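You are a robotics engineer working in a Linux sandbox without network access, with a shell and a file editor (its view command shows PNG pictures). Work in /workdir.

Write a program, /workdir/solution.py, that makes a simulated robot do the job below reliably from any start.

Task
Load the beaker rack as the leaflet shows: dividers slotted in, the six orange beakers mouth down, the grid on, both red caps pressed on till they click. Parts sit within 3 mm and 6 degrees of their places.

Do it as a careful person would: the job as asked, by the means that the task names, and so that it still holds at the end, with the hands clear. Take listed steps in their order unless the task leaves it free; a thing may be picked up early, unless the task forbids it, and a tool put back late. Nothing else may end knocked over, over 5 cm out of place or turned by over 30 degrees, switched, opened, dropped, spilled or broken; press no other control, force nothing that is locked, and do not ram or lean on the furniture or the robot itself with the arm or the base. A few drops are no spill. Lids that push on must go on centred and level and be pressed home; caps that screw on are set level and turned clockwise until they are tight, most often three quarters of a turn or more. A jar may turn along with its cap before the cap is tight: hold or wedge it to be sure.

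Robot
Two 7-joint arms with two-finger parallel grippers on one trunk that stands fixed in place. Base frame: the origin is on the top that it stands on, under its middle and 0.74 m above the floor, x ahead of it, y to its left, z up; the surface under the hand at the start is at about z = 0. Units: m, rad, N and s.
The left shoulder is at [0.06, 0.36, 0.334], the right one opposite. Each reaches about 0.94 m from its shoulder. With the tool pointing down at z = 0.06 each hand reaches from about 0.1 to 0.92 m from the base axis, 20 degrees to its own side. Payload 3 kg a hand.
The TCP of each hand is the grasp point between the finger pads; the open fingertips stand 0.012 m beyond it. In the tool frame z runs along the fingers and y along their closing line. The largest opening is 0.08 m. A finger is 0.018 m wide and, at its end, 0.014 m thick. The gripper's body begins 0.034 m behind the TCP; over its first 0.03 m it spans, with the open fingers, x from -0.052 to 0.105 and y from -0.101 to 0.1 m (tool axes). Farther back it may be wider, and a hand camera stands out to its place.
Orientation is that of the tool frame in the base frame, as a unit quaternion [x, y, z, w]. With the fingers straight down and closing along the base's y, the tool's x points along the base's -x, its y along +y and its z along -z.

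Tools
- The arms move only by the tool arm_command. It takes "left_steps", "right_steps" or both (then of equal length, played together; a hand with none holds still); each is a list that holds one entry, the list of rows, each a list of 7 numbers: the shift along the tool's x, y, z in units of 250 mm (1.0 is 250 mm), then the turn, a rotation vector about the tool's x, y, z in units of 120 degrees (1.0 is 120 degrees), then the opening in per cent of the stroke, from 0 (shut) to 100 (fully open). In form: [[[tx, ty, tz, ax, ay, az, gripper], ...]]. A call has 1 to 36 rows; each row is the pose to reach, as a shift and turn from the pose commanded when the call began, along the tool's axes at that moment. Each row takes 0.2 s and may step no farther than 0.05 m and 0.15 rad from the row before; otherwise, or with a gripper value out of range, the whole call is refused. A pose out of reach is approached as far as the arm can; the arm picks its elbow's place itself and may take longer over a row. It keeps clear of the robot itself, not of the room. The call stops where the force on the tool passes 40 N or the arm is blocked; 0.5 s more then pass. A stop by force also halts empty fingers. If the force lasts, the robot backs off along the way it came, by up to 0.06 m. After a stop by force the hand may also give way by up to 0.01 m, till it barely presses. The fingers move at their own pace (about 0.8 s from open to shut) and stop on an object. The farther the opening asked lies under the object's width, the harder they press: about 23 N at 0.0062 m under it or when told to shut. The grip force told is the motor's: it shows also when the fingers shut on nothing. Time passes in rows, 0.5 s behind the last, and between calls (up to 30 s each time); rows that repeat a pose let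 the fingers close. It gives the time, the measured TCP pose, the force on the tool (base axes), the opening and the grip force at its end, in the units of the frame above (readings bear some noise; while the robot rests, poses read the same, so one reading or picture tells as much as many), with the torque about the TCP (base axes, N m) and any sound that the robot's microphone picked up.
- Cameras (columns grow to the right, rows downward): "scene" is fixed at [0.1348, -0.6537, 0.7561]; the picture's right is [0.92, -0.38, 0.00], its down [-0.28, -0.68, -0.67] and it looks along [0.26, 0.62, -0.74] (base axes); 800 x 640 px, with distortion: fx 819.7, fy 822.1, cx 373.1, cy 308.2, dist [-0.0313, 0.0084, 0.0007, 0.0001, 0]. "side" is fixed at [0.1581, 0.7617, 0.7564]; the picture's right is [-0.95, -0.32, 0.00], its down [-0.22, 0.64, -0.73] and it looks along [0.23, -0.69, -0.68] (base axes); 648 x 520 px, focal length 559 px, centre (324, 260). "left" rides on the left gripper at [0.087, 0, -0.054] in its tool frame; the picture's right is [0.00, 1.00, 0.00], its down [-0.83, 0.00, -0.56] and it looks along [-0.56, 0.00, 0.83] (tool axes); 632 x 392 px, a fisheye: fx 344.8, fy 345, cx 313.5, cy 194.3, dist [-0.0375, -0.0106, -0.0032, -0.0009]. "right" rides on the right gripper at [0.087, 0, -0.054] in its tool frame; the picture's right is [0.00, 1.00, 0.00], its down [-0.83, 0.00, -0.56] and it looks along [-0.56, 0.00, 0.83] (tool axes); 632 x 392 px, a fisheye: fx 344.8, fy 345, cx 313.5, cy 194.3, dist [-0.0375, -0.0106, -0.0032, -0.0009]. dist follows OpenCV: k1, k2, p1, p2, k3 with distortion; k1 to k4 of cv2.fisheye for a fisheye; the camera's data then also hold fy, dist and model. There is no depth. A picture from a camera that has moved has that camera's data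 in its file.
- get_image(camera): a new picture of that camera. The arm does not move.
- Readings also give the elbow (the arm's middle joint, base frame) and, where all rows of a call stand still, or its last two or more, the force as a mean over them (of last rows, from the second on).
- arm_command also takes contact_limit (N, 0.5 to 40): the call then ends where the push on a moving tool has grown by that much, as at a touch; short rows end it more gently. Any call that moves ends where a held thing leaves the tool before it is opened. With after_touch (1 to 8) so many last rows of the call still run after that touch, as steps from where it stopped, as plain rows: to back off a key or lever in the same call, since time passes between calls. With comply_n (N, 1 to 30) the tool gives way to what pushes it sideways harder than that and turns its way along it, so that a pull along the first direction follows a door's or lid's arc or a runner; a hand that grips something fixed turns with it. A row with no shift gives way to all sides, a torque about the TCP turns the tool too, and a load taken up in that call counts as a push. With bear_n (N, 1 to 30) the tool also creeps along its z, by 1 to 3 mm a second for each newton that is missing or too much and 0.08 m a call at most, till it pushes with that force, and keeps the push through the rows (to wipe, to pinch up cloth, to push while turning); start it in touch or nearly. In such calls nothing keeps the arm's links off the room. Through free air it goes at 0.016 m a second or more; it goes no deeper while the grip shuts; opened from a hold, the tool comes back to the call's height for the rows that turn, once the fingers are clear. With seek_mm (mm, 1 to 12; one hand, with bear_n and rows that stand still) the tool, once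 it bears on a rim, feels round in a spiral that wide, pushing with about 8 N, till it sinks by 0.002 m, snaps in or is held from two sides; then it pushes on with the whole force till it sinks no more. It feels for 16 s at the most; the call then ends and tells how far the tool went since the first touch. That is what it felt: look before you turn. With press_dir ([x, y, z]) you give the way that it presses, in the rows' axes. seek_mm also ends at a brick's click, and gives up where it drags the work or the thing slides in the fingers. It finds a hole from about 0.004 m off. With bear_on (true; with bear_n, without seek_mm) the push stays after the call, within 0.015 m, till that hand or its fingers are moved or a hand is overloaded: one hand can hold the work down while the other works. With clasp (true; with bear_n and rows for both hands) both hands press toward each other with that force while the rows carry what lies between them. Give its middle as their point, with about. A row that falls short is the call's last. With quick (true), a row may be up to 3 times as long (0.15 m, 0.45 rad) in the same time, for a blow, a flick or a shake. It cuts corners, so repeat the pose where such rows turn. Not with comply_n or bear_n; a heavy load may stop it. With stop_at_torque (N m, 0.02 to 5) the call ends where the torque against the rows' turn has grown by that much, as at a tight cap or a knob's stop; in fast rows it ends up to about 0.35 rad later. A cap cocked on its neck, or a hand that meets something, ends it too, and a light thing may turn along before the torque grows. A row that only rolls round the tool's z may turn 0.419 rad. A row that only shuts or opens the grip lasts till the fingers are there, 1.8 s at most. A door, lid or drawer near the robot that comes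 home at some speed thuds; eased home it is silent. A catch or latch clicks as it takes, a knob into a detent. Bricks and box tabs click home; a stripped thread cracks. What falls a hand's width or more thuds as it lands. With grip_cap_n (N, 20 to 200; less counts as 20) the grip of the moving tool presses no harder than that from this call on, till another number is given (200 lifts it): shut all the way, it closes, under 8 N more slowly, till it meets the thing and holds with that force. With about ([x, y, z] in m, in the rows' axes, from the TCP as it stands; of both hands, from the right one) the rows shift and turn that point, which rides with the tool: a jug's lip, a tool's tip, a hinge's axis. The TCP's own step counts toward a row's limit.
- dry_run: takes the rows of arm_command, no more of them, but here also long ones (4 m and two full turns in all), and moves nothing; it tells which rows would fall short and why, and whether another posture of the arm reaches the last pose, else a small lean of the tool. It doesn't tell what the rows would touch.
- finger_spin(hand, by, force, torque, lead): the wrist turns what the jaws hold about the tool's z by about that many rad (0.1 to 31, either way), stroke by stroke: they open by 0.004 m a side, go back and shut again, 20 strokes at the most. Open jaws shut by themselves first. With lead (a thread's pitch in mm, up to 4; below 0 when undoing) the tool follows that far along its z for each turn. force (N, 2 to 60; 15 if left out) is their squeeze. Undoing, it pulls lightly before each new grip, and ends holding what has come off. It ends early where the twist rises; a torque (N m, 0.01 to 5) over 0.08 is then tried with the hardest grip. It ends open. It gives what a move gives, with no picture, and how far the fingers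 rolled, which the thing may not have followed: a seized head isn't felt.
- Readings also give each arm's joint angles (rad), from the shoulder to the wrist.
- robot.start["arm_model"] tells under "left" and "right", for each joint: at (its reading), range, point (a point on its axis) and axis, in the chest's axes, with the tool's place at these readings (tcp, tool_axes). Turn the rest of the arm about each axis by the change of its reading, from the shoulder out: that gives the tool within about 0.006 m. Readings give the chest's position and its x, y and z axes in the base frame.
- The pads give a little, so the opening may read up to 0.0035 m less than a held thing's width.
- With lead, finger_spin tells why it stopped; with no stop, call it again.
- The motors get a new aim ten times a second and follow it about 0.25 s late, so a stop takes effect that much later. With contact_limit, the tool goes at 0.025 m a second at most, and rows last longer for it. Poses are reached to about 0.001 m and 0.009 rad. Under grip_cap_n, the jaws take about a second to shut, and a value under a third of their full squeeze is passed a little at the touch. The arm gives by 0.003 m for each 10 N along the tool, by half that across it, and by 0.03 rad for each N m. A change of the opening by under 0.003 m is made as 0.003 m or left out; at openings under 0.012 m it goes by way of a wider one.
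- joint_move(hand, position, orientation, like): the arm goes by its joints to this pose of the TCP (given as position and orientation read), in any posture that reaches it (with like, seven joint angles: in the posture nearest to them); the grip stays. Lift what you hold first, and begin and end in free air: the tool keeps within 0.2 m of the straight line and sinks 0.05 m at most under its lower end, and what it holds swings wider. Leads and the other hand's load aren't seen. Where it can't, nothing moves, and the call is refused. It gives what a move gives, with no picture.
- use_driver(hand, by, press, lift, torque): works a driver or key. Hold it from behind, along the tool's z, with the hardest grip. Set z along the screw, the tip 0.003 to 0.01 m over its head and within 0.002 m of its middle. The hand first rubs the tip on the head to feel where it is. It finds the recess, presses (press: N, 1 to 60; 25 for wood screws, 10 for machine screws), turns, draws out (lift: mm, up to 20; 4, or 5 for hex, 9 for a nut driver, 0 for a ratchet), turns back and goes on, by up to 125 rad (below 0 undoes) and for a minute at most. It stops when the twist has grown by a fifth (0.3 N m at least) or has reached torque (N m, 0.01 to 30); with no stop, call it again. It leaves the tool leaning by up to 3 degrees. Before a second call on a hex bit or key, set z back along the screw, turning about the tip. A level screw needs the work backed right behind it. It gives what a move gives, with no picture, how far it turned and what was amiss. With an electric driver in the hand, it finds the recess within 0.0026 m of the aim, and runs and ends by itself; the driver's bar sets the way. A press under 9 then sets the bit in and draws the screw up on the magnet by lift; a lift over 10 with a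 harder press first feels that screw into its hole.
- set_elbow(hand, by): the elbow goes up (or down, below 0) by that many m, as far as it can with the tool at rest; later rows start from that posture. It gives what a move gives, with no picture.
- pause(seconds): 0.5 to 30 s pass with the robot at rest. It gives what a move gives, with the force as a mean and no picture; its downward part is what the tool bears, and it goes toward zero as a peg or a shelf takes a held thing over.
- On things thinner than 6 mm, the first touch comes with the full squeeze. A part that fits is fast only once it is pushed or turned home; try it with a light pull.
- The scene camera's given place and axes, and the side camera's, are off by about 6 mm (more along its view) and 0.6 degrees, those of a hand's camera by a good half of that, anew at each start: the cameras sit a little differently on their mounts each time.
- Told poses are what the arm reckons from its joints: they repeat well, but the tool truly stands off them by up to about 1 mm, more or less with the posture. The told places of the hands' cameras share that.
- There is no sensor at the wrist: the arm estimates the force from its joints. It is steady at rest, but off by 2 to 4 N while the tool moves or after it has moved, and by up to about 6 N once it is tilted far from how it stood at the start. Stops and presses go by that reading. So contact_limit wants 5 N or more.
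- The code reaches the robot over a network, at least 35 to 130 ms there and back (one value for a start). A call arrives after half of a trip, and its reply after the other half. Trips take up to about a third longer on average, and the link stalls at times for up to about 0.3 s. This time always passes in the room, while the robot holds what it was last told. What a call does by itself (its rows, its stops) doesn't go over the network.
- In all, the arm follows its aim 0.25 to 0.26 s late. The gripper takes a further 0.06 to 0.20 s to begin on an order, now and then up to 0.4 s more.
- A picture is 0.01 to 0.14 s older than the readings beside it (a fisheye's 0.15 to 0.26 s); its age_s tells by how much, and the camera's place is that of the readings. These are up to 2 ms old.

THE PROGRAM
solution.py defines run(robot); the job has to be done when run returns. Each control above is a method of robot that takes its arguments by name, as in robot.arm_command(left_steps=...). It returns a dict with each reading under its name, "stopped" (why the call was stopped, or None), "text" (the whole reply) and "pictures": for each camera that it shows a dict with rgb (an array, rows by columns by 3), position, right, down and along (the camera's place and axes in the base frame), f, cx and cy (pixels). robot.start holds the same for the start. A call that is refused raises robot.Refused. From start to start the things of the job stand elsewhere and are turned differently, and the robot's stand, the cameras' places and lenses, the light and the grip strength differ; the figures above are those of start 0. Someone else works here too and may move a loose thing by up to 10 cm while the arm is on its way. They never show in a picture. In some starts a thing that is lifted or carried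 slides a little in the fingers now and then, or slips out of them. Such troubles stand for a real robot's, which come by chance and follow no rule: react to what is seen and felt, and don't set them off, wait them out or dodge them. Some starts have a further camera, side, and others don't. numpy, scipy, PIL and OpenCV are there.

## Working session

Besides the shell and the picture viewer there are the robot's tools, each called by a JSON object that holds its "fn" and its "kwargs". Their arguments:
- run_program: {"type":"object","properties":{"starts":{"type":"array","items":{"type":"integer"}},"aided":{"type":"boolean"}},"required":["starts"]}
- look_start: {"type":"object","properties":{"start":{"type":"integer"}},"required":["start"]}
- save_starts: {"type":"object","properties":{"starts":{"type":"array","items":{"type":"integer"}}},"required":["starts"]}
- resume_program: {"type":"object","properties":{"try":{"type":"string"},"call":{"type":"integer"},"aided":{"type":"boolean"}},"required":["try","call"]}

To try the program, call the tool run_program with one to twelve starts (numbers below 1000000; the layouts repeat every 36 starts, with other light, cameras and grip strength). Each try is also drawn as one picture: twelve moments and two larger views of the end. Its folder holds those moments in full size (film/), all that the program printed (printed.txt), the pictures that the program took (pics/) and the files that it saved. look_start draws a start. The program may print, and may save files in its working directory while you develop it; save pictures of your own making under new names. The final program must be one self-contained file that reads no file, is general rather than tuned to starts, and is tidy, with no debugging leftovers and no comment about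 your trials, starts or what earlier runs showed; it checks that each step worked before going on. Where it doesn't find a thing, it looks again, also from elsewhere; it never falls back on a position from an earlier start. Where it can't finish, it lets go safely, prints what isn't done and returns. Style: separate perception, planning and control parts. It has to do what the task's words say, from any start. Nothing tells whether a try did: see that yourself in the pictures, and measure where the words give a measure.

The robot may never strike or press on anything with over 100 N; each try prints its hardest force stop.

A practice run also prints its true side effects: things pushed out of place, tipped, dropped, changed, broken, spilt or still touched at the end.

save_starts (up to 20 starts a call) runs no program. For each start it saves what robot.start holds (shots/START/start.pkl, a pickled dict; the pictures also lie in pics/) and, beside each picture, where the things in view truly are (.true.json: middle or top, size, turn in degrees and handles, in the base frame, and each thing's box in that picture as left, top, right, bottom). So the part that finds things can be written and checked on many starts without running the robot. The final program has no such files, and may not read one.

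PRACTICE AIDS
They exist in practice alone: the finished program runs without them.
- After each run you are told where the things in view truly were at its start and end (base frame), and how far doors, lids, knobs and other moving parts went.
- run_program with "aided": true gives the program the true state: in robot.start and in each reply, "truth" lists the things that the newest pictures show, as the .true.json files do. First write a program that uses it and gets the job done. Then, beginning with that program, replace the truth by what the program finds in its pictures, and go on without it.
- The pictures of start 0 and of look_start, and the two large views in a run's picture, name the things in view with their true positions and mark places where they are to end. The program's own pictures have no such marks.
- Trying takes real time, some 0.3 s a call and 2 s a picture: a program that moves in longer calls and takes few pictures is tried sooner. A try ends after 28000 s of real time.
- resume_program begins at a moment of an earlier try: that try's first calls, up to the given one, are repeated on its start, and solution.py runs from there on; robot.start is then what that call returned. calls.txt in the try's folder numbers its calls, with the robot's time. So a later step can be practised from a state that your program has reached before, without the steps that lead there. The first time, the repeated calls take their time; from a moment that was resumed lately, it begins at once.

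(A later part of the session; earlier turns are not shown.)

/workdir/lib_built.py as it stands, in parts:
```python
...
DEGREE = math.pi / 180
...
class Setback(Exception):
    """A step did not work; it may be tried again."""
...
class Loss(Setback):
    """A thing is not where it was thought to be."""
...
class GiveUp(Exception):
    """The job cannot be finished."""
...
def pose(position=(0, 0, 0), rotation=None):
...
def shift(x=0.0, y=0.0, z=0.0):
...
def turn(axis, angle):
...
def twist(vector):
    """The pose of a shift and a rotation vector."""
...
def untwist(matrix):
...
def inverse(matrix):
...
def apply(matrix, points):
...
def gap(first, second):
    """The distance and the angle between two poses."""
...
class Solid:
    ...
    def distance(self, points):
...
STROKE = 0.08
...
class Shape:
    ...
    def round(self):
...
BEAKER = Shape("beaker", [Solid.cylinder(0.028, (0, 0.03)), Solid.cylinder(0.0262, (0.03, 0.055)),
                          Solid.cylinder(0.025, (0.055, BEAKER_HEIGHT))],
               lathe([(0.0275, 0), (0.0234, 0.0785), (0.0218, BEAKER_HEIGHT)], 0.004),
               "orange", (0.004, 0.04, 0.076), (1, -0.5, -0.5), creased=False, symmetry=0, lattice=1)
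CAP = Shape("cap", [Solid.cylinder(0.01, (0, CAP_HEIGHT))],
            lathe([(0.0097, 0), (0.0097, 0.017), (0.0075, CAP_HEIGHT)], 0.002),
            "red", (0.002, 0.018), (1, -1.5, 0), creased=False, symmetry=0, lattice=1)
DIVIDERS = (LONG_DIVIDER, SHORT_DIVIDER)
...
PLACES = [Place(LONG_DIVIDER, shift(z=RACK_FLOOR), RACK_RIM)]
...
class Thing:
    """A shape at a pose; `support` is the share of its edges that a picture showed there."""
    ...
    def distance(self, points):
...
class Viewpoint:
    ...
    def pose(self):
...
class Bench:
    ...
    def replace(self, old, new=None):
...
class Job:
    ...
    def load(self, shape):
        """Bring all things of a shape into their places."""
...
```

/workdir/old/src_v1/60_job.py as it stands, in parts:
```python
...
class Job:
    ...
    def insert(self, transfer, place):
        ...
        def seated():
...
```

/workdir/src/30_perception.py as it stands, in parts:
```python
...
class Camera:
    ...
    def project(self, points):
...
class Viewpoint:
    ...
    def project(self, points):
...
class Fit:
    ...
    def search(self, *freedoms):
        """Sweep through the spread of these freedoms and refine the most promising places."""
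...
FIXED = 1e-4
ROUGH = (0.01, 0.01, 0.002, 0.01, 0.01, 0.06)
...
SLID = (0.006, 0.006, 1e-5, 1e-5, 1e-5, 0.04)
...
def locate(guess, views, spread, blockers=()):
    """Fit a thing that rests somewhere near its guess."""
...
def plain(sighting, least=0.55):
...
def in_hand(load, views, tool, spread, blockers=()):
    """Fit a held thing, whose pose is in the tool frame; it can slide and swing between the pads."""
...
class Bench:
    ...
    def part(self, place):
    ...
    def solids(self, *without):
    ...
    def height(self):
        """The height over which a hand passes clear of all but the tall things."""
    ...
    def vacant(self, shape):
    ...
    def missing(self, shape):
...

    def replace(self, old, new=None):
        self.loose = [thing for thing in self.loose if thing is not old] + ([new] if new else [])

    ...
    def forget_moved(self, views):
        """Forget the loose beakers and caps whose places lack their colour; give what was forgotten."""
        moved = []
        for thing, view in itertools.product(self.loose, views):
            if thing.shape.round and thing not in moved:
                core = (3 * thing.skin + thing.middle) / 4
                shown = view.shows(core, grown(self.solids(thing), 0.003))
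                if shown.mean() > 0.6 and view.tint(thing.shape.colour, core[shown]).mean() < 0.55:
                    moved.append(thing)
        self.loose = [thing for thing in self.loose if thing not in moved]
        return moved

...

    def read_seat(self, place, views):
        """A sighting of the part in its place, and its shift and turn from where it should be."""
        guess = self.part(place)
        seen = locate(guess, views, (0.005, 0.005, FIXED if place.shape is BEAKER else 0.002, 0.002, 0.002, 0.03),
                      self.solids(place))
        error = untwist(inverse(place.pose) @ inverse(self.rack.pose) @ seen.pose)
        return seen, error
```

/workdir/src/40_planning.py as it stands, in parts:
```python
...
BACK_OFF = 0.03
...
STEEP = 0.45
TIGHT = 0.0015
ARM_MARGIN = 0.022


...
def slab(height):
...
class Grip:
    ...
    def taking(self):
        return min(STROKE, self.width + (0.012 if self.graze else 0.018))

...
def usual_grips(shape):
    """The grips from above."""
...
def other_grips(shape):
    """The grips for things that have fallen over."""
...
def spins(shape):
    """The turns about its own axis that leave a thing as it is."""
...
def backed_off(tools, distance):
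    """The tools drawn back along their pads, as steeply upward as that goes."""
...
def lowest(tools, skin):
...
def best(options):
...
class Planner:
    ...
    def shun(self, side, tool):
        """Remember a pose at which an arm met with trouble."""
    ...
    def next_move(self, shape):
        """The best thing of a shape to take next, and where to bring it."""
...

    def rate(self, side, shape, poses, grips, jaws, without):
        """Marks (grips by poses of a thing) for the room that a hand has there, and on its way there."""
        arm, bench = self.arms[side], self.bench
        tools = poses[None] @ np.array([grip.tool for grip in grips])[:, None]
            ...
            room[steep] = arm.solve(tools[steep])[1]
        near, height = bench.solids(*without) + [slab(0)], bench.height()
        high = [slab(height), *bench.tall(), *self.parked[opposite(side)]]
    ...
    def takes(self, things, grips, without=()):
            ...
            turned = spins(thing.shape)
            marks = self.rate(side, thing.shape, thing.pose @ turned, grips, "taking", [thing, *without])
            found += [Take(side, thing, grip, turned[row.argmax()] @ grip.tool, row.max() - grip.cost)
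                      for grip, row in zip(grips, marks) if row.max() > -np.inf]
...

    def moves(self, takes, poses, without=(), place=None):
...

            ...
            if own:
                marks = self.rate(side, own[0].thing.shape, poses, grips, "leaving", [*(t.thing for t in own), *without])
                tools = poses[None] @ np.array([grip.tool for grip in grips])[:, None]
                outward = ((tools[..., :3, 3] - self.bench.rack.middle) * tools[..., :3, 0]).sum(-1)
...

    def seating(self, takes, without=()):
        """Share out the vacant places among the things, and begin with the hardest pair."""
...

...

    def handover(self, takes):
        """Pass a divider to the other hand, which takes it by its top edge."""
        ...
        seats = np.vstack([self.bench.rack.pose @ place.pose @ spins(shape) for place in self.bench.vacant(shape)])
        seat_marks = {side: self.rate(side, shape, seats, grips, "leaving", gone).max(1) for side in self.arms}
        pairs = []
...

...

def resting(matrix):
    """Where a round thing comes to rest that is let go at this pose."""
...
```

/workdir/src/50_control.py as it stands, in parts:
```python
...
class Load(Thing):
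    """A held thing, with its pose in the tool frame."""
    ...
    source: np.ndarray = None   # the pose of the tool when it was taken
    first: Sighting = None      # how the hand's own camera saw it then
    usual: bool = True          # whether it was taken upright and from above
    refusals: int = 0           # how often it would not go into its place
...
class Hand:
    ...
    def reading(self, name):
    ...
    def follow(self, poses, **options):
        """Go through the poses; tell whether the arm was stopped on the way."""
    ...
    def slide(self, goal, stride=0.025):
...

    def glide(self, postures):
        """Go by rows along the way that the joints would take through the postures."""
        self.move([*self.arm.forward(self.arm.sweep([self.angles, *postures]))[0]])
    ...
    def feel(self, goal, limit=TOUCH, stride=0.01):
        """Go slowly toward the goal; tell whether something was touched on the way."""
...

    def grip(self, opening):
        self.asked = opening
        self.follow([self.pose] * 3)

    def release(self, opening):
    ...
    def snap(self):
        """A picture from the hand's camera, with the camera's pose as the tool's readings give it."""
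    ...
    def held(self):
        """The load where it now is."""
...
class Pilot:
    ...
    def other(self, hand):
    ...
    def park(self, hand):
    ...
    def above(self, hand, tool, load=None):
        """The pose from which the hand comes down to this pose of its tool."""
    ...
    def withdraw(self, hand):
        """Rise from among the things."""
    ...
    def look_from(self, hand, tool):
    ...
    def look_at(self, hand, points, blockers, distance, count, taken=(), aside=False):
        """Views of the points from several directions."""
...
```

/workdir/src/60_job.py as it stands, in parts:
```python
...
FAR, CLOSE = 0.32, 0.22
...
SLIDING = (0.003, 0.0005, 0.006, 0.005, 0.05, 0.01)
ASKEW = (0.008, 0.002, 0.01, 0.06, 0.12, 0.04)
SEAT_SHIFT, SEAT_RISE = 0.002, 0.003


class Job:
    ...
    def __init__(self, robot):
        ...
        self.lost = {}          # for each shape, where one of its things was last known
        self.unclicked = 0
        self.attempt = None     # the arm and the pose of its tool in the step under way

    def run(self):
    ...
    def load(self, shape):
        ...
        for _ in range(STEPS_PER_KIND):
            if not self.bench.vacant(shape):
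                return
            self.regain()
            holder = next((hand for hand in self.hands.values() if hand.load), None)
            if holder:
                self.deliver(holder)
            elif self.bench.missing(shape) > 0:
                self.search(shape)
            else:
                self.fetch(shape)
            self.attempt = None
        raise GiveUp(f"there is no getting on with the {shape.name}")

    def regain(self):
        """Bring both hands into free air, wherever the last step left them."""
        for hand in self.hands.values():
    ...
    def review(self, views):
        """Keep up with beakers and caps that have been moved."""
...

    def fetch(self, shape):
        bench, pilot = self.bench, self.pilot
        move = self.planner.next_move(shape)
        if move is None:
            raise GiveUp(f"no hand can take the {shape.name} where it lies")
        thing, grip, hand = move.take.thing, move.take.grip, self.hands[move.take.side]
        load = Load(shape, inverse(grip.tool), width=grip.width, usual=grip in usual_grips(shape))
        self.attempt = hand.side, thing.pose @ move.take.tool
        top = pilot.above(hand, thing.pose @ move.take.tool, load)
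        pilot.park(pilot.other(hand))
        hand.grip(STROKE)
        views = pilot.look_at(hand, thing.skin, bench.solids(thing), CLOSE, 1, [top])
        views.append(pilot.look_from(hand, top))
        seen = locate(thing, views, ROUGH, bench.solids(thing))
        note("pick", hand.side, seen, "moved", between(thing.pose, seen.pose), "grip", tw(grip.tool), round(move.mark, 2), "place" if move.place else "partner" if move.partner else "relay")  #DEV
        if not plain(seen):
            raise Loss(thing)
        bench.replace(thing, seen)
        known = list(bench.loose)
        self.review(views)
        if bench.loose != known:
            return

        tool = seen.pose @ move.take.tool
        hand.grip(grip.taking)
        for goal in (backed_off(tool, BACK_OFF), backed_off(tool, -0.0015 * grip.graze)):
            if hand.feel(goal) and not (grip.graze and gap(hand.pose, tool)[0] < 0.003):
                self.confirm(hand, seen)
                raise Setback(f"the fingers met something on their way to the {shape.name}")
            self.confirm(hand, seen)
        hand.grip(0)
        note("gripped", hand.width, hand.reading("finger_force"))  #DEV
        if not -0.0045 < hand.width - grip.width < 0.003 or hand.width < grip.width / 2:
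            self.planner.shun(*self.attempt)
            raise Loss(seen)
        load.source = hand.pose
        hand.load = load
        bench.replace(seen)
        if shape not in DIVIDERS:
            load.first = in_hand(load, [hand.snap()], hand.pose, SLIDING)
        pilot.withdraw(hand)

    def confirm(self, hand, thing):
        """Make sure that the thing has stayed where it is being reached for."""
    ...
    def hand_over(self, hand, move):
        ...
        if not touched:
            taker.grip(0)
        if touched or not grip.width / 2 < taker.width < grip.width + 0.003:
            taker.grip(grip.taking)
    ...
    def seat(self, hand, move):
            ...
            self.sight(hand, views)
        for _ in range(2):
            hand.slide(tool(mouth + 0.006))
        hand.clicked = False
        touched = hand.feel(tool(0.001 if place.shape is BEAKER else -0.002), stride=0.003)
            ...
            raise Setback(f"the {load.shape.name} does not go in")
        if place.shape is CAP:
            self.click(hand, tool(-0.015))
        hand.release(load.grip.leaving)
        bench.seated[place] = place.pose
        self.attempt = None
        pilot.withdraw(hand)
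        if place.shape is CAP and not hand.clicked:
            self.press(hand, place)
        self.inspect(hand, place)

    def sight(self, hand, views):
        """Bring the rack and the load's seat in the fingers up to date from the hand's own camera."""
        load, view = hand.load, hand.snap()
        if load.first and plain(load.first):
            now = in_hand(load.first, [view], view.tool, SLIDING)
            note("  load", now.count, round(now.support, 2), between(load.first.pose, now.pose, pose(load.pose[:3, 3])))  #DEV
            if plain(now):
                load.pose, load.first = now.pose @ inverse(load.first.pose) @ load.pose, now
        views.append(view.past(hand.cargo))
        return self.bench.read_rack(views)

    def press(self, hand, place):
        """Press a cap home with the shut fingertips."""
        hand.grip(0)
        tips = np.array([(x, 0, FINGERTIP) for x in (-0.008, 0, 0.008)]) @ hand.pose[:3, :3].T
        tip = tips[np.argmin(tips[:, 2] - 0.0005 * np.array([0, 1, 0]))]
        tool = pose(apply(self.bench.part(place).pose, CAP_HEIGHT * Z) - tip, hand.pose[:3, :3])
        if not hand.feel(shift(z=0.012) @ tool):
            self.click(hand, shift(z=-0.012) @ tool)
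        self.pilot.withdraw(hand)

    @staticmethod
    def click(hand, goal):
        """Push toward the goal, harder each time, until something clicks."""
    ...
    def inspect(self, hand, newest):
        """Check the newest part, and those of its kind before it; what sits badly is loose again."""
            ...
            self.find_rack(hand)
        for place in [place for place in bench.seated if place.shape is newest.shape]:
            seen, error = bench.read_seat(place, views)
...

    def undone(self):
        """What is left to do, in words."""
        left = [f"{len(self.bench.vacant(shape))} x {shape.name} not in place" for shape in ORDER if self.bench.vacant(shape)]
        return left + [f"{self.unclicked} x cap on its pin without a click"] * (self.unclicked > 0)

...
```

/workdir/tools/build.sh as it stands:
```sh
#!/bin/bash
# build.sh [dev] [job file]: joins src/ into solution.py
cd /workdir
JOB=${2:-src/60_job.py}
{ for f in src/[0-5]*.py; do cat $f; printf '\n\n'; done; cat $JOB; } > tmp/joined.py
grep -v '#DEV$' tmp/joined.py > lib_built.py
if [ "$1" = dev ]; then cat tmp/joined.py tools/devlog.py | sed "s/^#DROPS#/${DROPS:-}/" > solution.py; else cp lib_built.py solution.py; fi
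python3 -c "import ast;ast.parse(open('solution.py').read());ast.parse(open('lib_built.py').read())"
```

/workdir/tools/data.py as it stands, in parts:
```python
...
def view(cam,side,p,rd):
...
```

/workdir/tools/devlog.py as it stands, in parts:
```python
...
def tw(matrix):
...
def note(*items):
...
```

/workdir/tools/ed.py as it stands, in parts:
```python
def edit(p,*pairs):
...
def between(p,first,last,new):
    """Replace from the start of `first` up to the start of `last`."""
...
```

```bash
cd /workdir; for s in 0 3 5 7 9 22 32; do echo == $s; awk '/pick .* cap/{f=1} f' runs/024_start$s/notes.txt | grep -E "pick|  load|gripped|measured|inserted|SETBACK" | sed -E 's/cap\([^)]*\)//' | cut -c1-130; done; for s in 0 3 5 7 9 22 32; do awk '/pick .* grid/{f=1} /pick .* cap/{f=0} f' runs/024_start$s/notes.txt | grep -E "  load|placed" | tr '\n' ' '; echo; done
```

```text
== 0
#445 pick left  moved [0.8 0.4 -0.9 -0.0 -0.0 0.0] grip [0.0 0.0 24.0 -0.0 -140.0 -0.0] 3.98 place
#451 gripped 0.0192 23.2
#456   load 27 0.67 [-0.2 -0.2 -0.0 0.0 -0.3 0.1]
#458   load 27 0.78 [-0.4 0.1 0.3 0.0 -0.5 0.0]
#461 inserted left True [0.5 0.3 2.5 0.1 0.0 0.1] [-3.4, -1.5, 2.1]
#480 pick left  moved [-0.4 -0.2 -0.8 -0.1 0.0 0.0] grip [0.0 0.0 21.0 0.0 180.0 0.0] 5.13 place
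#486 gripped 0.0192 22.9
#492   load 34 0.85 [-0.5 0.0 0.4 -0.0 0.2 -0.0]
#494   load 34 0.91 [0.5 -0.0 -0.4 0.0 -0.5 -0.0]
#497 inserted left False [-0.7 -1.1 -0.2 -0.0 0.2 -0.1] [1.4, -0.5, 7.1]
== 3
#442 pick right  moved [0.7 -0.3 -0.8 0.0 0.0 0.0] grip [0.0 0.0 22.1 0.0 172.0 0.0] 4.98 place
#448 gripped 0.0184 40.9
#452   load 37 0.89 [0.3 0.1 -0.3 0.0 0.2 -0.0]
#454   load 37 0.86 [0.5 0.0 -0.7 -0.0 -0.5 0.0]
#457 inserted right True [0.1 -0.3 12.7 -0.2 0.4 -0.0] [-0.1, 0.6, 0.4]
#457 SETBACK the cap does not go in [206.5 -77.  129.9]
#474 measured 3 85 0.64 [-2.2 -0.4 1.4 -1.4 5.6 0.2]
#482 inserted right True [0.0 -1.7 1.2 0.0 0.3 -0.0] [0.3, 0.1, 2.9]
#500 pick right  moved [-0.5 0.6 -1.9 -0.1 -0.1 0.0] grip [0.0 0.0 21.0 0.0 180.0 0.0] 4.89 place
#506 gripped 0.0188 41.1
#512   load 34 0.97 [0.3 -0.0 -0.1 0.0 0.9 -0.0]
#514   load 34 0.94 [0.0 0.0 -0.1 -0.0 -0.6 0.0]
#517 inserted right True [0.5 0.2 2.0 0.0 0.1 0.1] [-0.3, -1.3, 0.4]
== 5
#413 pick left  moved [0.5 -1.4 0.6 -0.1 -0.1 -0.0] grip [0.0 0.0 23.6 -0.0 -156.0 -0.0] 4.62 place
#419 gripped 0.0184 25.9
#424   load 27 0.81 [0.2 0.1 -0.2 0.0 0.0 0.0]
#426   load 27 0.89 [-0.1 -0.1 0.2 -0.0 -0.1 -0.0]
#429 inserted left True [0.4 -0.1 3.4 -0.3 -0.1 0.0] [-0.1, 1.8, 0.8]
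#452 pick right  moved [-0.4 -0.4 -0.5 -0.0 -0.1 -0.0] grip [0.0 0.0 21.0 0.0 180.0 0.0] 5.07 place
#458 gripped 0.0184 26
#462   load 36 0.89 [-0.8 0.1 0.7 0.0 1.1 -0.0]
#464   load 36 0.94 [0.3 -0.0 -0.2 -0.0 0.3 0.0]
#467 inserted right True [1.0 0.0 10.8 0.0 -0.1 0.1] [-0.3, -0.6, -1.1]
#467 SETBACK the cap does not go in [300.6  71.2 129.2]
#483 measured 3 90 0.88 [1.7 -1.2 -1.4 -0.8 -3.1 -0.0]
#488 inserted right True [1.7 0.1 2.6 0.1 -0.0 -0.2] [0.1, 0.0, 2.2]
== 7
#506 pick left  moved [1.2 -1.6 2.6 0.2 -0.1 0.0] grip [0.0 0.0 24.0 -0.0 -140.0 -0.0] 3.4 place
#512 gripped 0.019 23.4
#517   load 30 0.83 [0.2 0.1 -0.2 -0.0 1.1 -0.1]
#519   load 30 0.93 [-1.0 0.0 0.8 -0.0 0.2 -0.1]
#522 inserted left True [-0.4 -0.4 1.6 -0.2 0.2 0.1] [-0.2, -1.9, 2.3]
#542 pick left  moved [0.1 -1.0 0.4 -0.1 0.1 -0.0] grip [0.0 0.0 22.1 -0.0 -172.0 -0.0] 5.11 place
#548 gripped 0.019 24.3
#553   load 33 0.88 [-0.6 0.0 0.4 -0.0 0.2 -0.0]
#555   load 33 0.79 [0.7 -0.2 -0.2 -0.0 1.3 -0.0]
#558 inserted left False [-0.7 0.4 -1.1 -0.4 -0.3 0.0] [-3.2, -2.1, 3.8]
== 9
#434 pick left  moved [-0.2 0.3 -1.7 -0.1 0.1 0.0] grip [0.0 0.0 22.1 -0.0 -172.0 -0.0] 5.08 place
#440 gripped 0.0185 39.9
#445   load 36 0.78 [-1.2 -0.1 3.3 0.0 -0.1 0.0]
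#447   load 36 0.86 [0.2 -0.1 -0.1 -0.0 0.1 0.0]
#450 inserted left True [-0.7 0.5 2.1 0.1 0.4 -0.1] [0.2, -0.1, 2.0]
#469 pick left  moved [-0.1 0.1 -1.2 -0.2 0.0 0.0] grip [0.0 0.0 21.0 0.0 180.0 0.0] 5.13 place
#475 gripped 0.0185 39.5
#479   load 36 0.81 [-0.3 0.0 0.3 -0.0 1.0 -0.0]
#481   load 36 0.97 [0.6 -0.0 -0.4 -0.0 0.4 0.0]
#484 inserted left True [0.1 0.0 2.9 -0.2 -0.1 -0.1] [0.0, -0.3, 0.1]
== 22
#412 pick left  moved [0.0 -0.4 1.4 -0.0 0.2 -0.0] grip [0.0 0.0 18.7 -0.0 -132.0 -0.0] 1.06 place
#418 gripped 0.0186 22.2
#422   load 40 0.98 [-1.8 0.1 0.4 -0.0 -1.4 -0.2]
#434   load 40 0.98 [-1.4 0.2 0.6 -0.0 -0.2 -0.0]
#437 inserted left True [0.4 -0.4 14.8 -0.1 -0.3 0.3] [-2.1, -1.6, -0.4]
#437 SETBACK the cap does not go in [168.1 188.5 130.5]
#440 measured 0 0 0 [-0.0 0.0 0.0 -0.0 -0.0 0.0]
#441   load 40 0.9 [-1.5 -0.1 0.8 0.0 -0.0 0.1]
#443   load 24 0.83 [-0.1 -0.0 0.2 0.0 0.3 0.0]
#446 inserted left True [-0.3 -0.3 12.7 -0.1 -0.1 0.1] [-0.6, 0.1, -0.8]
#446 SETBACK the cap does not go in [167.6 187.9 130.2]
#461 measured 3 103 0.91 [1.9 -0.5 -1.6 0.0 4.2 -0.0]
#467 inserted left True [-0.0 -1.0 1.8 -0.2 0.3 0.1] [-0.4, -0.5, -1.7]
#485 pick left  moved [-0.4 -1.0 0.7 0.1 0.1 -0.0] grip [0.0 0.0 22.1 -0.0 -172.0 -0.0] 4.97 place
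#491 gripped 0.0189 22.1
#496   load 31 0.77 [-0.6 0.1 0.6 -0.0 0.3 -0.0]
#498   load 31 0.84 [0.4 -0.1 -0.2 0.0 0.3 0.0]
#501 inserted left True [-0.5 0.6 1.9 -0.2 -0.0 -0.0] [0.3, 0.1, 1.5]
== 32
#633 pick left  moved [0.3 -0.8 -1.3 -0.1 -0.2 -0.0] grip [0.0 0.0 23.9 -0.0 -148.0 -0.0] 4.13 place
#639 gripped 0.0189 20.7
#643   load 29 0.79 [-0.5 0.1 0.5 -0.0 -0.2 -0.0]
#645   load 29 0.93 [0.4 0.1 -0.3 0.0 0.1 0.1]
#648 inserted left True [0.4 -0.4 2.5 -0.2 0.1 0.2] [0.5, 3.3, -0.2]
#669 pick left  moved [0.3 0.1 -0.9 0.0 -0.0 -0.0] grip [0.0 0.0 21.0 0.0 180.0 0.0] 5.18 place
#675 gripped 0.0189 20.7
#679   load 32 0.91 [-0.5 -0.0 0.4 -0.0 0.4 0.0]
#681   load 34 0.79 [0.3 0.0 -0.2 -0.0 0.1 0.0]
#684 inserted left True [0.0 0.7 1.4 -0.1 0.1 -0.4] [-1.2, 1.9, 0.4]
#420   load 320 0.92 [0.0 0.1 -0.0 0.1 -0.1 0.1] #422   load 320 0.93 [0.0 0.0 -0.0 0.0 0.0 0.0] #435   placed 1349 0.97 [-0.5 -0.   1.2 -0.   0.   0.2] 
#420   load 322 0.91 [0.1 -0.1 -0.1 0.0 -0.1 0.1] #422   load 322 0.91 [0.0 -0.0 0.0 0.0 0.0 0.0] #435   placed 1341 0.97 [ 0.1 -0.3  1.4 -0.1 -0.   0.1] 
#389   load 323 0.75 [0.2 -0.1 -0.2 -0.1 0.1 -0.1] #391   load 323 0.82 [-0.1 -0.0 0.1 0.0 -0.0 0.0] #404   placed 1340 0.98 [-0.8  0.8  1.4 -0.1  0.  -0.1] 
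#482   load 347 0.71 [0.2 -0.1 -0.2 0.1 -0.0 0.1] #484   load 347 0.73 [-0.0 0.0 0.0 0.0 -0.0 0.0] #497   placed 1334 0.95 [-0.1 -0.4  0.5  0.1 -0.1  0.1] 
#411   load 323 0.78 [0.2 0.1 -0.1 0.1 -0.2 0.1] #413   load 323 0.8 [-0.0 -0.0 0.0 -0.0 0.0 -0.0] #426   placed 1349 0.97 [ 0.5 -0.6  1.4  0.  -0.  -0.1] 
#387   load 323 0.9 [0.1 0.0 0.0 0.0 -0.0 -0.0] #389   load 323 0.91 [0.0 -0.0 -0.0 -0.0 0.0 -0.0] #402   placed 1327 0.97 [ 0.5  0.3  1.3 -0.1 -0.  -0.2] 
#609   load 320 0.94 [0.1 -0.1 0.0 0.0 -0.2 0.1] #611   load 320 0.94 [0.0 -0.0 -0.0 -0.0 0.0 0.0] #625   placed 1352 0.96 [-0.5  0.2  1.1 -0.1  0.2  0.1] 
```

```bash
cd /workdir; export OMP_NUM_THREADS=1 OPENBLAS_NUM_THREADS=1; cat > tmp/trim.py <<'EOF'
import pickle,glob,numpy as np,sys
sys.path.insert(0,'.')
import lib_built as L
np.set_printoptions(precision=2,suppress=True,linewidth=200)
E=[]
for f in sorted(glob.glob('runs/024*/log.pkl')):
    lg=pickle.load(open(f,'rb'))
    for l in open(f.replace('log.pkl','notes.txt')):
        if ' inserted ' in l and 'False' in l:
            k=int(l.split()[0][1:]); side=l.split()[2]
            P=lambda r:L.pose(r[side+'_position'],L.Rotation.from_quat(r[side+'_orientation']).as_matrix())
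            row=[]
            for j in (k-2,k-1,k):
                i=j-1
                while side+'_position' not in lg[i][2]: i-=1
                r=np.array(lg[j][1][side+'_steps'][0][-1]); goal=P(lg[i][2])@L.twist(np.r_[r[:3]*0.25,r[3:6]*np.radians(120)])
                e=L.untwist(L.inverse(goal)@P(lg[j][2])); foot=(P(lg[j][2])@L.inverse(goal)@np.r_[goal[:3,3]-[0,0,0.075],1])[:3]-(goal[:3,3]-[0,0,0.075])
                row+=[np.hypot(*foot[:2])*1e3,np.degrees(np.linalg.norm(e[3:]))]
            E.append(row)
E=np.array(E); print(len(E)); print(np.sqrt((E**2).mean(0))); print(E.max(0)); print(E[:12])
EOF
python3 tmp/trim.py
```

```text
91
[0.65 0.33 0.55 0.31 0.72 0.32]
[1.39 0.55 1.11 0.59 1.52 0.62]
[[0.48 0.44 0.57 0.45 1.52 0.37]
 [1.   0.55 0.61 0.25 0.23 0.26]
 [0.58 0.37 0.08 0.49 0.77 0.3 ]
 [0.47 0.26 0.96 0.26 0.88 0.32]
 [0.66 0.06 0.08 0.06 0.75 0.06]
 [0.09 0.39 0.05 0.23 0.43 0.38]
 [0.87 0.4  0.66 0.13 0.94 0.13]
 [0.86 0.33 0.51 0.33 0.65 0.37]
 [0.88 0.23 0.64 0.57 1.46 0.21]
 [0.29 0.29 0.39 0.46 0.68 0.19]
 [0.49 0.1  0.12 0.4  0.58 0.23]
 [0.81 0.17 0.49 0.17 0.14 0.17]]
```

```bash
cd /workdir; cp -r src old/src_024; cat tools/ed.py; cat > tmp/e1.py <<'EOF'
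import sys; sys.path.insert(0,'tools')
from ed import *
edit('src/30_perception.py',
("""            if thing.shape.round and thing not in moved:
""","""            if thing.shape.round and thing not in moved and np.linalg.norm(view.eye - thing.middle) < 0.42:
"""),
("""    def replace(self, old, new=None):
""","""    def misplacement(self, place):
        \"\"\"How far a seated part is from its place: sideways, and in height.\"\"\"
        error = (self.seated[place] - place.pose)[:3, 3]
        return np.hypot(*error[:2]), abs(error[2])

    def unseat(self, place):
        \"\"\"Count a seated part among the loose things again, and give it.\"\"\"
        self.loose.append(self.part(place))
        del self.seated[place]
        return self.loose[-1]

    def replace(self, old, new=None):
"""),
)
between('src/30_perception.py','    def read_seat(self, place, views):','        return seen, error','''    def read_seat(self, place, views):
        """Bring a seated part up to date; tell whether the views show it there."""
        spread = (0.005, 0.005, FIXED if place.shape is BEAKER else 0.002, 0.002, 0.002, 0.03)
        seen = locate(self.part(place), views, spread, self.solids(place))
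        note("  seat", PLACES.index(place), seen.count, round(seen.support, 2), between(self.rack.pose @ place.pose, seen.pose))  #DEV
        if plain(seen):
            self.seated[place] = inverse(self.rack.pose) @ seen.pose
        return plain(seen)''')
EOF
python3 tmp/e1.py; tail -12 src/30_perception.py
```

```text
def edit(p,*pairs):
    p='/workdir/'+p; s=open(p).read()
    for a,b in pairs:
        assert s.count(a)==1,(p,a,s.count(a))
        s=s.replace(a,b)
    open(p,'w').write(s)
def between(p,first,last,new):
    """Replace from the start of `first` up to the start of `last`."""
    p='/workdir/'+p; s=open(p).read()
    assert s.count(first)==1,(first,s.count(first)); a=s.index(first); b=s.index(last,a+1)
    open(p,'w').write(s[:a]+new+s[b:])
    def suspects(self, shape, views, outline):
        """Guesses of things of a shape in any pose within the outline."""
        return Traces(shape.colour, views, outline, self.things(), self.backdrop()).candidates(shape)

    def read_seat(self, place, views):
        """Bring a seated part up to date; tell whether the views show it there."""
        spread = (0.005, 0.005, FIXED if place.shape is BEAKER else 0.002, 0.002, 0.002, 0.03)
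        seen = locate(self.part(place), views, spread, self.solids(place))
        note("  seat", PLACES.index(place), seen.count, round(seen.support, 2), between(self.rack.pose @ place.pose, seen.pose))  #DEV
        if plain(seen):
            self.seated[place] = inverse(self.rack.pose) @ seen.pose
        return plain(seen)        return seen, error
```

```bash
cd /workdir; cat > tmp/e2.py <<'EOF'
import sys; sys.path.insert(0,'tools')
from ed import *
edit('src/30_perception.py',
("""        return plain(seen)        return seen, error""","""        return plain(seen)"""),
("""    def read_seat(self, place, views):
        \"\"\"Bring a seated part up to date; tell whether the views show it there.\"\"\"
""","""    def read_seat(self, place, views, noise):
        \"\"\"Follow a seated part that has shifted by more than the noise; tell whether the views show it.\"\"\"
"""),
("""        seen = locate(self.part(place), views, spread, self.solids(place))
""","""        part = self.part(place)
        seen = locate(part, views, spread, self.solids(place))
"""),
("""        if plain(seen):
            self.seated[place] = inverse""","""        if plain(seen) and gap(part.pose, seen.pose)[0] > noise:
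            self.seated[place] = inverse"""),
)

edit('src/40_planning.py',
("TIGHT = 0.0015\n","TIGHT = 0.0015\nROOMY = 1.8\n"),
("(0.012 if self.graze else 0.018)","(0.012 if self.graze else 0.015)"),
("""    def rate(self, side, shape, poses, grips, jaws, without):
        \"\"\"Marks (grips by poses of a thing) for the room that a hand has there, and on its way there.\"\"\"
""","""    def rate(self, side, shape, poses, grips, jaws, near):
        \"\"\"Marks (grips by poses of a thing) for the room that a hand has among the near solids, and on its way.\"\"\"
"""),
("near, height = bench.solids(*without) + [slab(0)], bench.height()","near, height = near + [slab(0)], bench.height()"),
("""            marks = self.rate(side, thing.shape, thing.pose @ turned, grips, "taking", [thing, *without])
""","""            marks = self.rate(side, thing.shape, thing.pose @ turned, grips, "taking", self.bench.solids(thing, *without))
"""),
("""                marks = self.rate(side, own[0].thing.shape, poses, grips, "leaving", [*(t.thing for t in own), *without])
""","""                near = self.bench.solids(*(take.thing for take in own), *without)
                marks = self.rate(side, own[0].thing.shape, poses, grips, "leaving", near)
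"""),
("""self.rate(side, shape, seats, grips, "leaving", gone).max(1) for side in self.arms}""","""self.rate(side, shape, seats, grips, "leaving", self.bench.solids(*gone)).max(1)
                      for side in self.arms}"""),
)
between('src/40_planning.py','    def seating(self, takes','    def handover(self','''    def due(self, shape, without):
        """The vacant places, but for those whose part would hem in another of them."""
        bench, places = self.bench, self.bench.vacant(shape)

        def access(place, filled):
            near = bench.solids(*without) + [s for other in filled if other is not place for s in bench.part(other).solids]
            poses = bench.part(place).pose @ spins(shape)
            return max(self.rate(side, shape, poses, usual_grips(shape), "leaving", near).max() for side in self.arms)

        needs = {place: min(ROOMY, access(place, []) - 0.3)
                 for place in places if len(places) > 1 and access(place, places) < ROOMY}
        return [place for place in places
                if all(place is other or access(other, [place]) >= need for other, need in needs.items())] or places

    def seating(self, takes, without=()):
        """Share out the vacant places among the things, and begin with the hardest pair that is due."""
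        if not takes:
            return None
        bench, things = self.bench, list(dict.fromkeys(take.thing for take in takes))
        staying = [thing for thing in bench.loose if thing not in [*things, *without]]
        places, table = bench.vacant(things[0].shape), []
        for place in places:
            part = bench.part(place)
            open_ = all(thing.distance(part.skin).min() > 0 for thing in staying)
            moves = self.moves(takes, part.pose @ spins(place.shape), without, place) if open_ else []
            table.append([best(move for move in moves if move.take.thing is thing) for thing in things])
        marks = np.array([[move.mark if move else -100 for move in row] for row in table])
        if marks.max() == -100:
            return None
        due = self.due(things[0].shape, [*things, *without])
        marks += 20 * np.array([[place in due] for place in places]) - 2 * marks.max(1, keepdims=True).clip(0)
        pairs = [table[row][column] for row, column in zip(*linear_sum_assignment(marks, maximize=True))]
        return min((move for move in pairs if move and move.place in due), key=lambda move: move.mark, default=None)

    def relay(self, takes):
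        """Set a round thing down on bare table: upright, or else lying so that it can be stood up next."""
        bench, shape = self.bench, takes[0].thing.shape
        takes = takes[:40]
        things = [take.thing for take in takes]
        room = np.min([solid.distance(bench.bare + 0.004 * Z) for solid in bench.solids(*set(things))], axis=0)
        reach = np.abs(bench.bare[:, 0] - 0.37) + 0.5 * np.abs(bench.bare[:, 1])
        away = np.linalg.norm(bench.bare - things[0].middle, axis=1)
        order = np.argsort(reach + away - 5 * np.minimum(room, 0.11))
        spots = bench.bare[order[room[order] > 0.055]][:36:2]
        tilts = (-14, 14) if shape is BEAKER else (-24, -12, 12, 24)
        for angles, spot in itertools.product([(0,), tilts], spots):
            move = best(self.moves(takes, rests(shape, spot, angles)))
            gone = [move.take.thing] if move else []
            if move and self.seating(self.takes([Thing(shape, pose(spot))], usual_grips(shape), gone), gone):
                return move
        for spot in spots[:6]:
            for goal in rests(shape, spot, (-93, 93))[::3]:
                move = best(self.moves(takes, goal[None]))
                gone = [move.take.thing] if move else []
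                onward = self.takes([Thing(shape, goal)], other_grips(shape), gone) if move else []
                if self.moves(onward, rests(shape, spot, (0, *tilts)), gone):
                    return move
        return None

''')
edit('src/40_planning.py',
('''def resting(matrix):''','''def rests(shape, spot, angles):
    """Poses of a round thing that touches the table at a spot, leaning by these degrees to all sides."""
    leaning = np.array([turn(Y, angle * DEGREE) @ pose(-shape.middle) for angle in angles])
    leaning[:, 2, 3] -= lowest(leaning, shape.skin)
    return (pose(spot) @ spins(shape)[:, None] @ leaning).reshape(-1, 4, 4)


def resting(matrix):'''))

edit('src/50_control.py',
("""    first: Sighting = None      # how the hand's own camera saw it then
""","""    taken: Thing = None         # how it was meant to sit in the fingers
    first: Sighting = None      # how the hand's own camera saw it then
"""),
("""    def glide(self, postures):
""","""    def trim(self, goal):
        \"\"\"Slide to the goal, and again while the load is off to a side.\"\"\"
        for _ in range(4):
            self.slide(goal)
            if np.abs(apply(goal, self.load.skin) - self.held().skin)[:, :2].max() < 0.0006:
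                return

    def glide(self, postures):
"""),
("""    def grip(self, opening):
        self.asked = opening
        self.follow([self.pose] * 3)
""","""    def grip(self, opening, **options):
        self.asked = opening
        self.follow([self.pose] * 3, **options)

    def clasp(self, shape):
        \"\"\"Shut the fingers on a thing; the thin-walled beakers get a gentle grip.\"\"\"
        self.grip(0, grip_cap_n=20 if shape is BEAKER else 200)
"""),
)

edit('src/60_job.py',
("SEAT_SHIFT, SEAT_RISE = 0.002, 0.003\n","SEAT_SHIFT, SEAT_RISE = 0.0018, 0.003\nSTRAIGHTENINGS = 3\n"),
("""        self.unclicked = 0
""","""        self.unclicked = 0
        self.straightened = []
"""),
("""            if not self.bench.vacant(shape):
                return
            self.regain()
""","""            crooked = self.crooked(shape)
            if not crooked and not self.bench.vacant(shape):
                return
            self.regain()
"""),
("""            elif self.bench.missing(shape) > 0:
                self.search(shape)
""","""            elif self.bench.missing(shape) > 0:
                self.search(shape)
            elif crooked:
                self.straighten(crooked[0])
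"""),
("""    def regain(self):
""","""    def crooked(self, shape):
        \"\"\"The places of the seated beakers that should be shifted a little.\"\"\"
        return [place for place in self.bench.seated if place.shape is shape is BEAKER
                and self.bench.misplacement(place)[0] > SEAT_SHIFT and self.straightened.count(place) < STRAIGHTENINGS]

    def regain(self):
"""),
("""            taker.grip(0)
""","""            taker.clasp(shape)
"""),
)
between('src/60_job.py','    def fetch(self, shape):','    def confirm(self','''    def fetch(self, shape):
        move = self.planner.next_move(shape)
        if move is None:
            raise GiveUp(f"no hand can take the {shape.name} where it lies")
        note("move", round(move.mark, 2), "place" if move.place else "partner" if move.partner else "relay")  #DEV
        self.pick(move.take, ROUGH)

    def pick(self, take, spread):
        """Look closely at a thing and grip it, unless something new is seen next to it."""
        bench, pilot = self.bench, self.pilot
        thing, shape, grip, hand = take.thing, take.thing.shape, take.grip, self.hands[take.side]
        load = Load(shape, inverse(grip.tool), width=grip.width, usual=grip in usual_grips(shape))
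        self.attempt = hand.side, thing.pose @ take.tool
        top = pilot.above(hand, thing.pose @ take.tool, load)
        pilot.park(pilot.other(hand))
        hand.grip(STROKE)
        views = pilot.look_at(hand, thing.skin, bench.solids(thing), CLOSE, 1, [top])
        views.append(pilot.look_from(hand, top))
        seen = locate(thing, views, spread, bench.solids(thing))
        note("pick", hand.side, seen, "moved", between(thing.pose, seen.pose), "grip", tw(grip.tool))  #DEV
        if not plain(seen):
            raise Loss(thing)
        bench.replace(thing, seen)
        known = list(bench.loose)
        self.review(views)
        if seen not in bench.loose or any(new not in known and gap(new.pose, seen.pose)[0] < 0.18 for new in bench.loose):
            return

        tool = seen.pose @ take.tool
        hand.grip(grip.taking)
        for goal in (backed_off(tool, BACK_OFF), backed_off(tool, -0.0015 * grip.graze)):
            if hand.feel(goal) and not (grip.graze and gap(hand.pose, tool)[0] < 0.003):
                self.confirm(hand, seen)
                raise Setback(f"the fingers met something on their way to the {shape.name}")
            self.confirm(hand, seen)
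        hand.clasp(shape)
        note("gripped", hand.width, hand.reading("finger_force"))  #DEV
        if not -0.0045 < hand.width - grip.width < 0.003 or hand.width < grip.width / 2:
            self.planner.shun(*self.attempt)
            raise Loss(seen)
        load.pose = twist(untwist(inverse(hand.pose) @ tool) * (1, 0, 1, 0, 1, 0)) @ load.pose
        load.source, load.taken = hand.pose, Thing(shape, load.pose)
        hand.load = load
        bench.replace(seen)
        if shape not in DIVIDERS:
            load.first = in_hand(load.taken, [hand.snap()], hand.pose, SLIDING)

''')
edit('src/60_job.py',
("""        for _ in range(2):
            hand.slide(tool(mouth + 0.006))
""","""        hand.trim(tool(mouth + 0.006))
"""),
("""        if place.shape is CAP:
            self.click(hand, tool(-0.015))
        hand.release(load.grip.leaving)
        bench.seated[place] = place.pose
        self.attempt = None
        pilot.withdraw(hand)
        if place.shape is CAP and not hand.clicked:
            self.press(hand, place)
        self.inspect(hand, place)
""","""        if place.shape is CAP:
            self.click(hand, tool(-0.015))
        elif place.shape is BEAKER and not touched:
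            hand.trim(tool(0.001))
        self.leave(hand, place)

    def straighten(self, place):
        \"\"\"Lift a seated beaker off the floor and set it in the middle of its cell.\"\"\"
        bench = self.bench
        self.straightened.append(place)
        takes = self.planner.takes([bench.part(place)], usual_grips(BEAKER), [place])
        note("straighten", PLACES.index(place), len(takes))  #DEV
        if not takes:
            return
        hand, takes[0].thing = self.hands[takes[0].side], bench.unseat(place)
        self.pick(takes[0], SLID)
        if hand.load:
            error = (bench.part(place).pose - hand.held().pose)[:3, 3] * (1, 1, 0)
            goal = pose(error + 0.001 * Z) @ hand.pose
            hand.slide(shift(z=0.002) @ hand.pose)
            hand.trim(goal)
            self.leave(hand, place)

    def leave(self, hand, place):
        \"\"\"Let go of the load in its place, and see how it sits.\"\"\"
        hand.release(hand.load.grip.leaving)
        self.bench.seated[place] = place.pose
        self.attempt = None
        self.pilot.withdraw(hand)
        if place.shape is CAP and not hand.clicked:
            self.press(hand, place)
        self.inspect(hand, place)
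"""),
("""            now = in_hand(load.first, [view], view.tool, SLIDING)
            note("  load", now.count, round(now.support, 2), between(load.first.pose, now.pose, pose(load.pose[:3, 3])))  #DEV
            if plain(now):
                load.pose, load.first = now.pose @ inverse(load.first.pose) @ load.pose, now
""","""            now = in_hand(load.taken, [view], view.tool, SLIDING)
            flow = view.project(apply(view.tool, now.skin)) - view.project(apply(view.tool, load.first.skin))
            note("  load", now.count, round(now.support, 2), between(load.first.pose, now.pose, pose(load.pose[:3, 3])), round(np.abs(flow).max(), 1))  #DEV
            if plain(now):
                slid = np.abs(flow).max() > 4 or not load.shape.round
                load.pose = now.pose @ inverse(load.first.pose) @ load.taken.pose if slid else load.taken.pose
"""),
("""        hand.grip(0)
        tips""","""        hand.clasp(CAP)
        tips"""),
)
between('src/60_job.py','        for place in [place for place in bench.seated if place.shape is newest.shape]:','    def undone','''        if newest.shape is CAP and clicked:
            return
        if not bench.read_seat(newest, views, 0):
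            raise Loss(bench.unseat(newest))
        self.unclicked += newest.shape is CAP
        for place in [place for place in bench.seated if place.shape is newest.shape is not CAP]:
            if place is not newest:
                bench.read_seat(place, views, 0.0015)
            aside, rise = bench.misplacement(place)
            if aside > (0.007 if place.shape is BEAKER else SEAT_SHIFT) or rise > SEAT_RISE:
                bench.unseat(place)
                raise Setback(f"a {place.shape.name} does not sit in its place")

''')
edit('src/60_job.py',
("""        return left + [f"{self.unclicked}""","""        left += [f"a {place.shape.name} is not in the middle of its place"
                 for place in self.bench.seated if self.bench.misplacement(place)[0] > 0.003]
        return left + [f"{self.unclicked}"""))
EOF
python3 tmp/e2.py && tools/build.sh dev && grep -n "withdraw" src/60_job.py
```

```text
86:            self.pilot.withdraw(hand)
97:                self.pilot.withdraw(hand)
299:        pilot.withdraw(hand)
397:        self.pilot.withdraw(hand)
423:        self.pilot.withdraw(hand)
```

```bash
cd /workdir; cp solution.py tmp/solution_keep.py; cat > solution.py <<'EOF'
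import numpy as np
def run(robot):
    last=[robot.start]
    def go(x=0,y=0,z=0,rz=0,ry=0,w=0.056,n=3,**k):
        rows=[[x*f/0.25,y*f/0.25,z*f/0.25,0,ry*f/120,rz*f/120,w/0.08*100] for f in np.r_[np.linspace(1/n,1,n),1,1]]
        last[0]=robot.arm_command(left_steps=[np.array(rows).tolist()],**k); return last[0]
    def where(tag):
        r=robot.get_image(camera='left'); p=np.array(last[0]['left_position'])
        B=[t for t in r['truth'] if 'orange' in t['name']]; t=min(B,key=lambda t:np.linalg.norm(t['centre']-p))
        rack=[t for t in r['truth'] if 'beaker rack' in t['name']][0]
        print(tag,p,last[0]['left_width'],last[0]['left_finger_force'],last[0]['left_ft_force'],t['centre'],t['tilt'],rack['centre'],rack['yaw']); return t['centre'][2]
    def stuck(tag,w=0.056):
        go(z=-0.012,w=w); z=where(tag+' up'); 
        if z<0.054: return False
        go(z=0.012,w=w); return True
    where('start'); go(); where('open')
    if not stuck('plain'): return
    go(w=0,grip_cap_n=20); where('regrip'); go()
    if not stuck('again'): return
    go(z=0.004); where('down'); go(z=-0.004)
    if not stuck('pressed'): return
    go(w=0.068); where('wide')
    if not stuck('wide',0.068): return
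    go(w=0.056); go(rz=15); where('roll'); go(rz=-30,n=5); where('roll'); go(rz=15)
    if not stuck('roll'): return
    go(x=0.008); where('x'); go(x=-0.016); where('x'); go(x=0.008)
    if not stuck('x'): return
    go(w=0.08); where('full')
    stuck('full',0.08)
EOF
```

```text
(no output)
```

{"fn": "resume_program", "kwargs": {"try": "024_start35", "call": 218, "aided": true}}

```text
start 35: the program ran to its end; ended at 457 s after 17 calls; force stops 0; side effects: none; picture: runs/025_start35/film.png
truly, at the start (base frame, m): small blue beaker rack middle [0.2, -0.004, 0.056], turned 56.0 degrees; long divider middle [0.335, 0.178, 0.036], turned 0.0 degrees; short divider middle [0.335, 0.23, 0.036], turned 0.0 degrees; short divider middle [0.335, 0.282, 0.036], turned 0.0 degrees; orange beaker middle [0.266, -0.212, 0.04], turned 3.0 degrees; orange beaker middle [0.132, -0.229, 0.04], turned -23.0 degrees; orange beaker middle [0.349, -0.216, 0.04], turned -4.0 degrees; orange beaker middle [0.332, -0.342, 0.04], turned -27.0 degrees; orange beaker middle [0.486, -0.215, 0.04], turned 30.0 degrees; orange beaker middle [0.466, -0.326, 0.04], turned -29.0 degrees; hold-down grid middle [0.475, -0.02, 0.014], turned -90.0 degrees; red locking cap middle [0.233, 0.288, 0.01], turned -3.0 degrees; red locking cap middle [0.45, 0.302, 0.01], turned -73.0 degrees; beaker rack leaflet middle [0.648, -0.101, 0.133], turned -92.0 degrees; knurled brass nozzle middle [0.479, 0.545, 0.02], turned 0.0 degrees
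truly, at the end (base frame, m): small blue beaker rack middle [0.2, -0.004, 0.056], turned 56.0 degrees; long divider middle [0.2, -0.004, 0.035], turned -124.0 degrees; short divider middle [0.181, -0.032, 0.035], turned -33.0 degrees; short divider middle [0.219, 0.024, 0.036], turned -33.0 degrees; orange beaker middle [0.266, -0.212, 0.04], turned 3.0 degrees; orange beaker middle [0.17, 0.014, 0.047], turned -76.0 degrees; orange beaker middle [0.206, 0.075, 0.048], turned 106.0 degrees; orange beaker middle [0.332, -0.342, 0.04], turned -27.0 degrees; orange beaker middle [0.486, -0.215, 0.04], turned 30.0 degrees; orange beaker middle [0.466, -0.326, 0.04], turned -29.0 degrees; hold-down grid middle [0.475, -0.02, 0.014], turned -90.0 degrees; red locking cap middle [0.233, 0.288, 0.01], turned -3.0 degrees; red locking cap middle [0.45, 0.302, 0.01], turned -73.0 degrees; steel rinse arm middle [0.36, 0.465, 0.007], turned 0.0 degrees
start [0.2078 0.0732 0.0855] 0.046 39.8 [2.6, -2.9, 1.1] [0.208, 0.072, 0.049] 178 [0.2, -0.004, 0.056] 56.0
open [0.2078 0.0732 0.0854] 0.056 0.0 [2.7, -2.9, 1.1] [0.204, 0.073, 0.05] 177 [0.2, -0.004, 0.056] 56.0
plain up [0.2081 0.0725 0.0968] 0.056 0.1 [1.5, -1.5, -2.5] [0.205, 0.073, 0.061] 177 [0.2, -0.004, 0.056] 56.0
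regrip [0.2082 0.0729 0.0852] 0.0465 18.6 [2.8, -2.5, 0.5] [0.209, 0.073, 0.05] 177 [0.2, -0.004, 0.056] 56.0
again up [0.2075 0.0727 0.0968] 0.0565 0.0 [1.1, -1.4, -1.6] [0.204, 0.074, 0.061] 176 [0.2, -0.004, 0.056] 56.0
down [0.2079 0.0733 0.0812] 0.0565 0.1 [1.0, -2.4, -0.5] [0.206, 0.075, 0.048] 179 [0.2, -0.004, 0.056] 56.0
pressed up [0.208  0.0727 0.0971] 0.0565 0.0 [2.7, -0.9, -2.6] [0.206, 0.075, 0.048] 179 [0.2, -0.004, 0.056] 56.0
```

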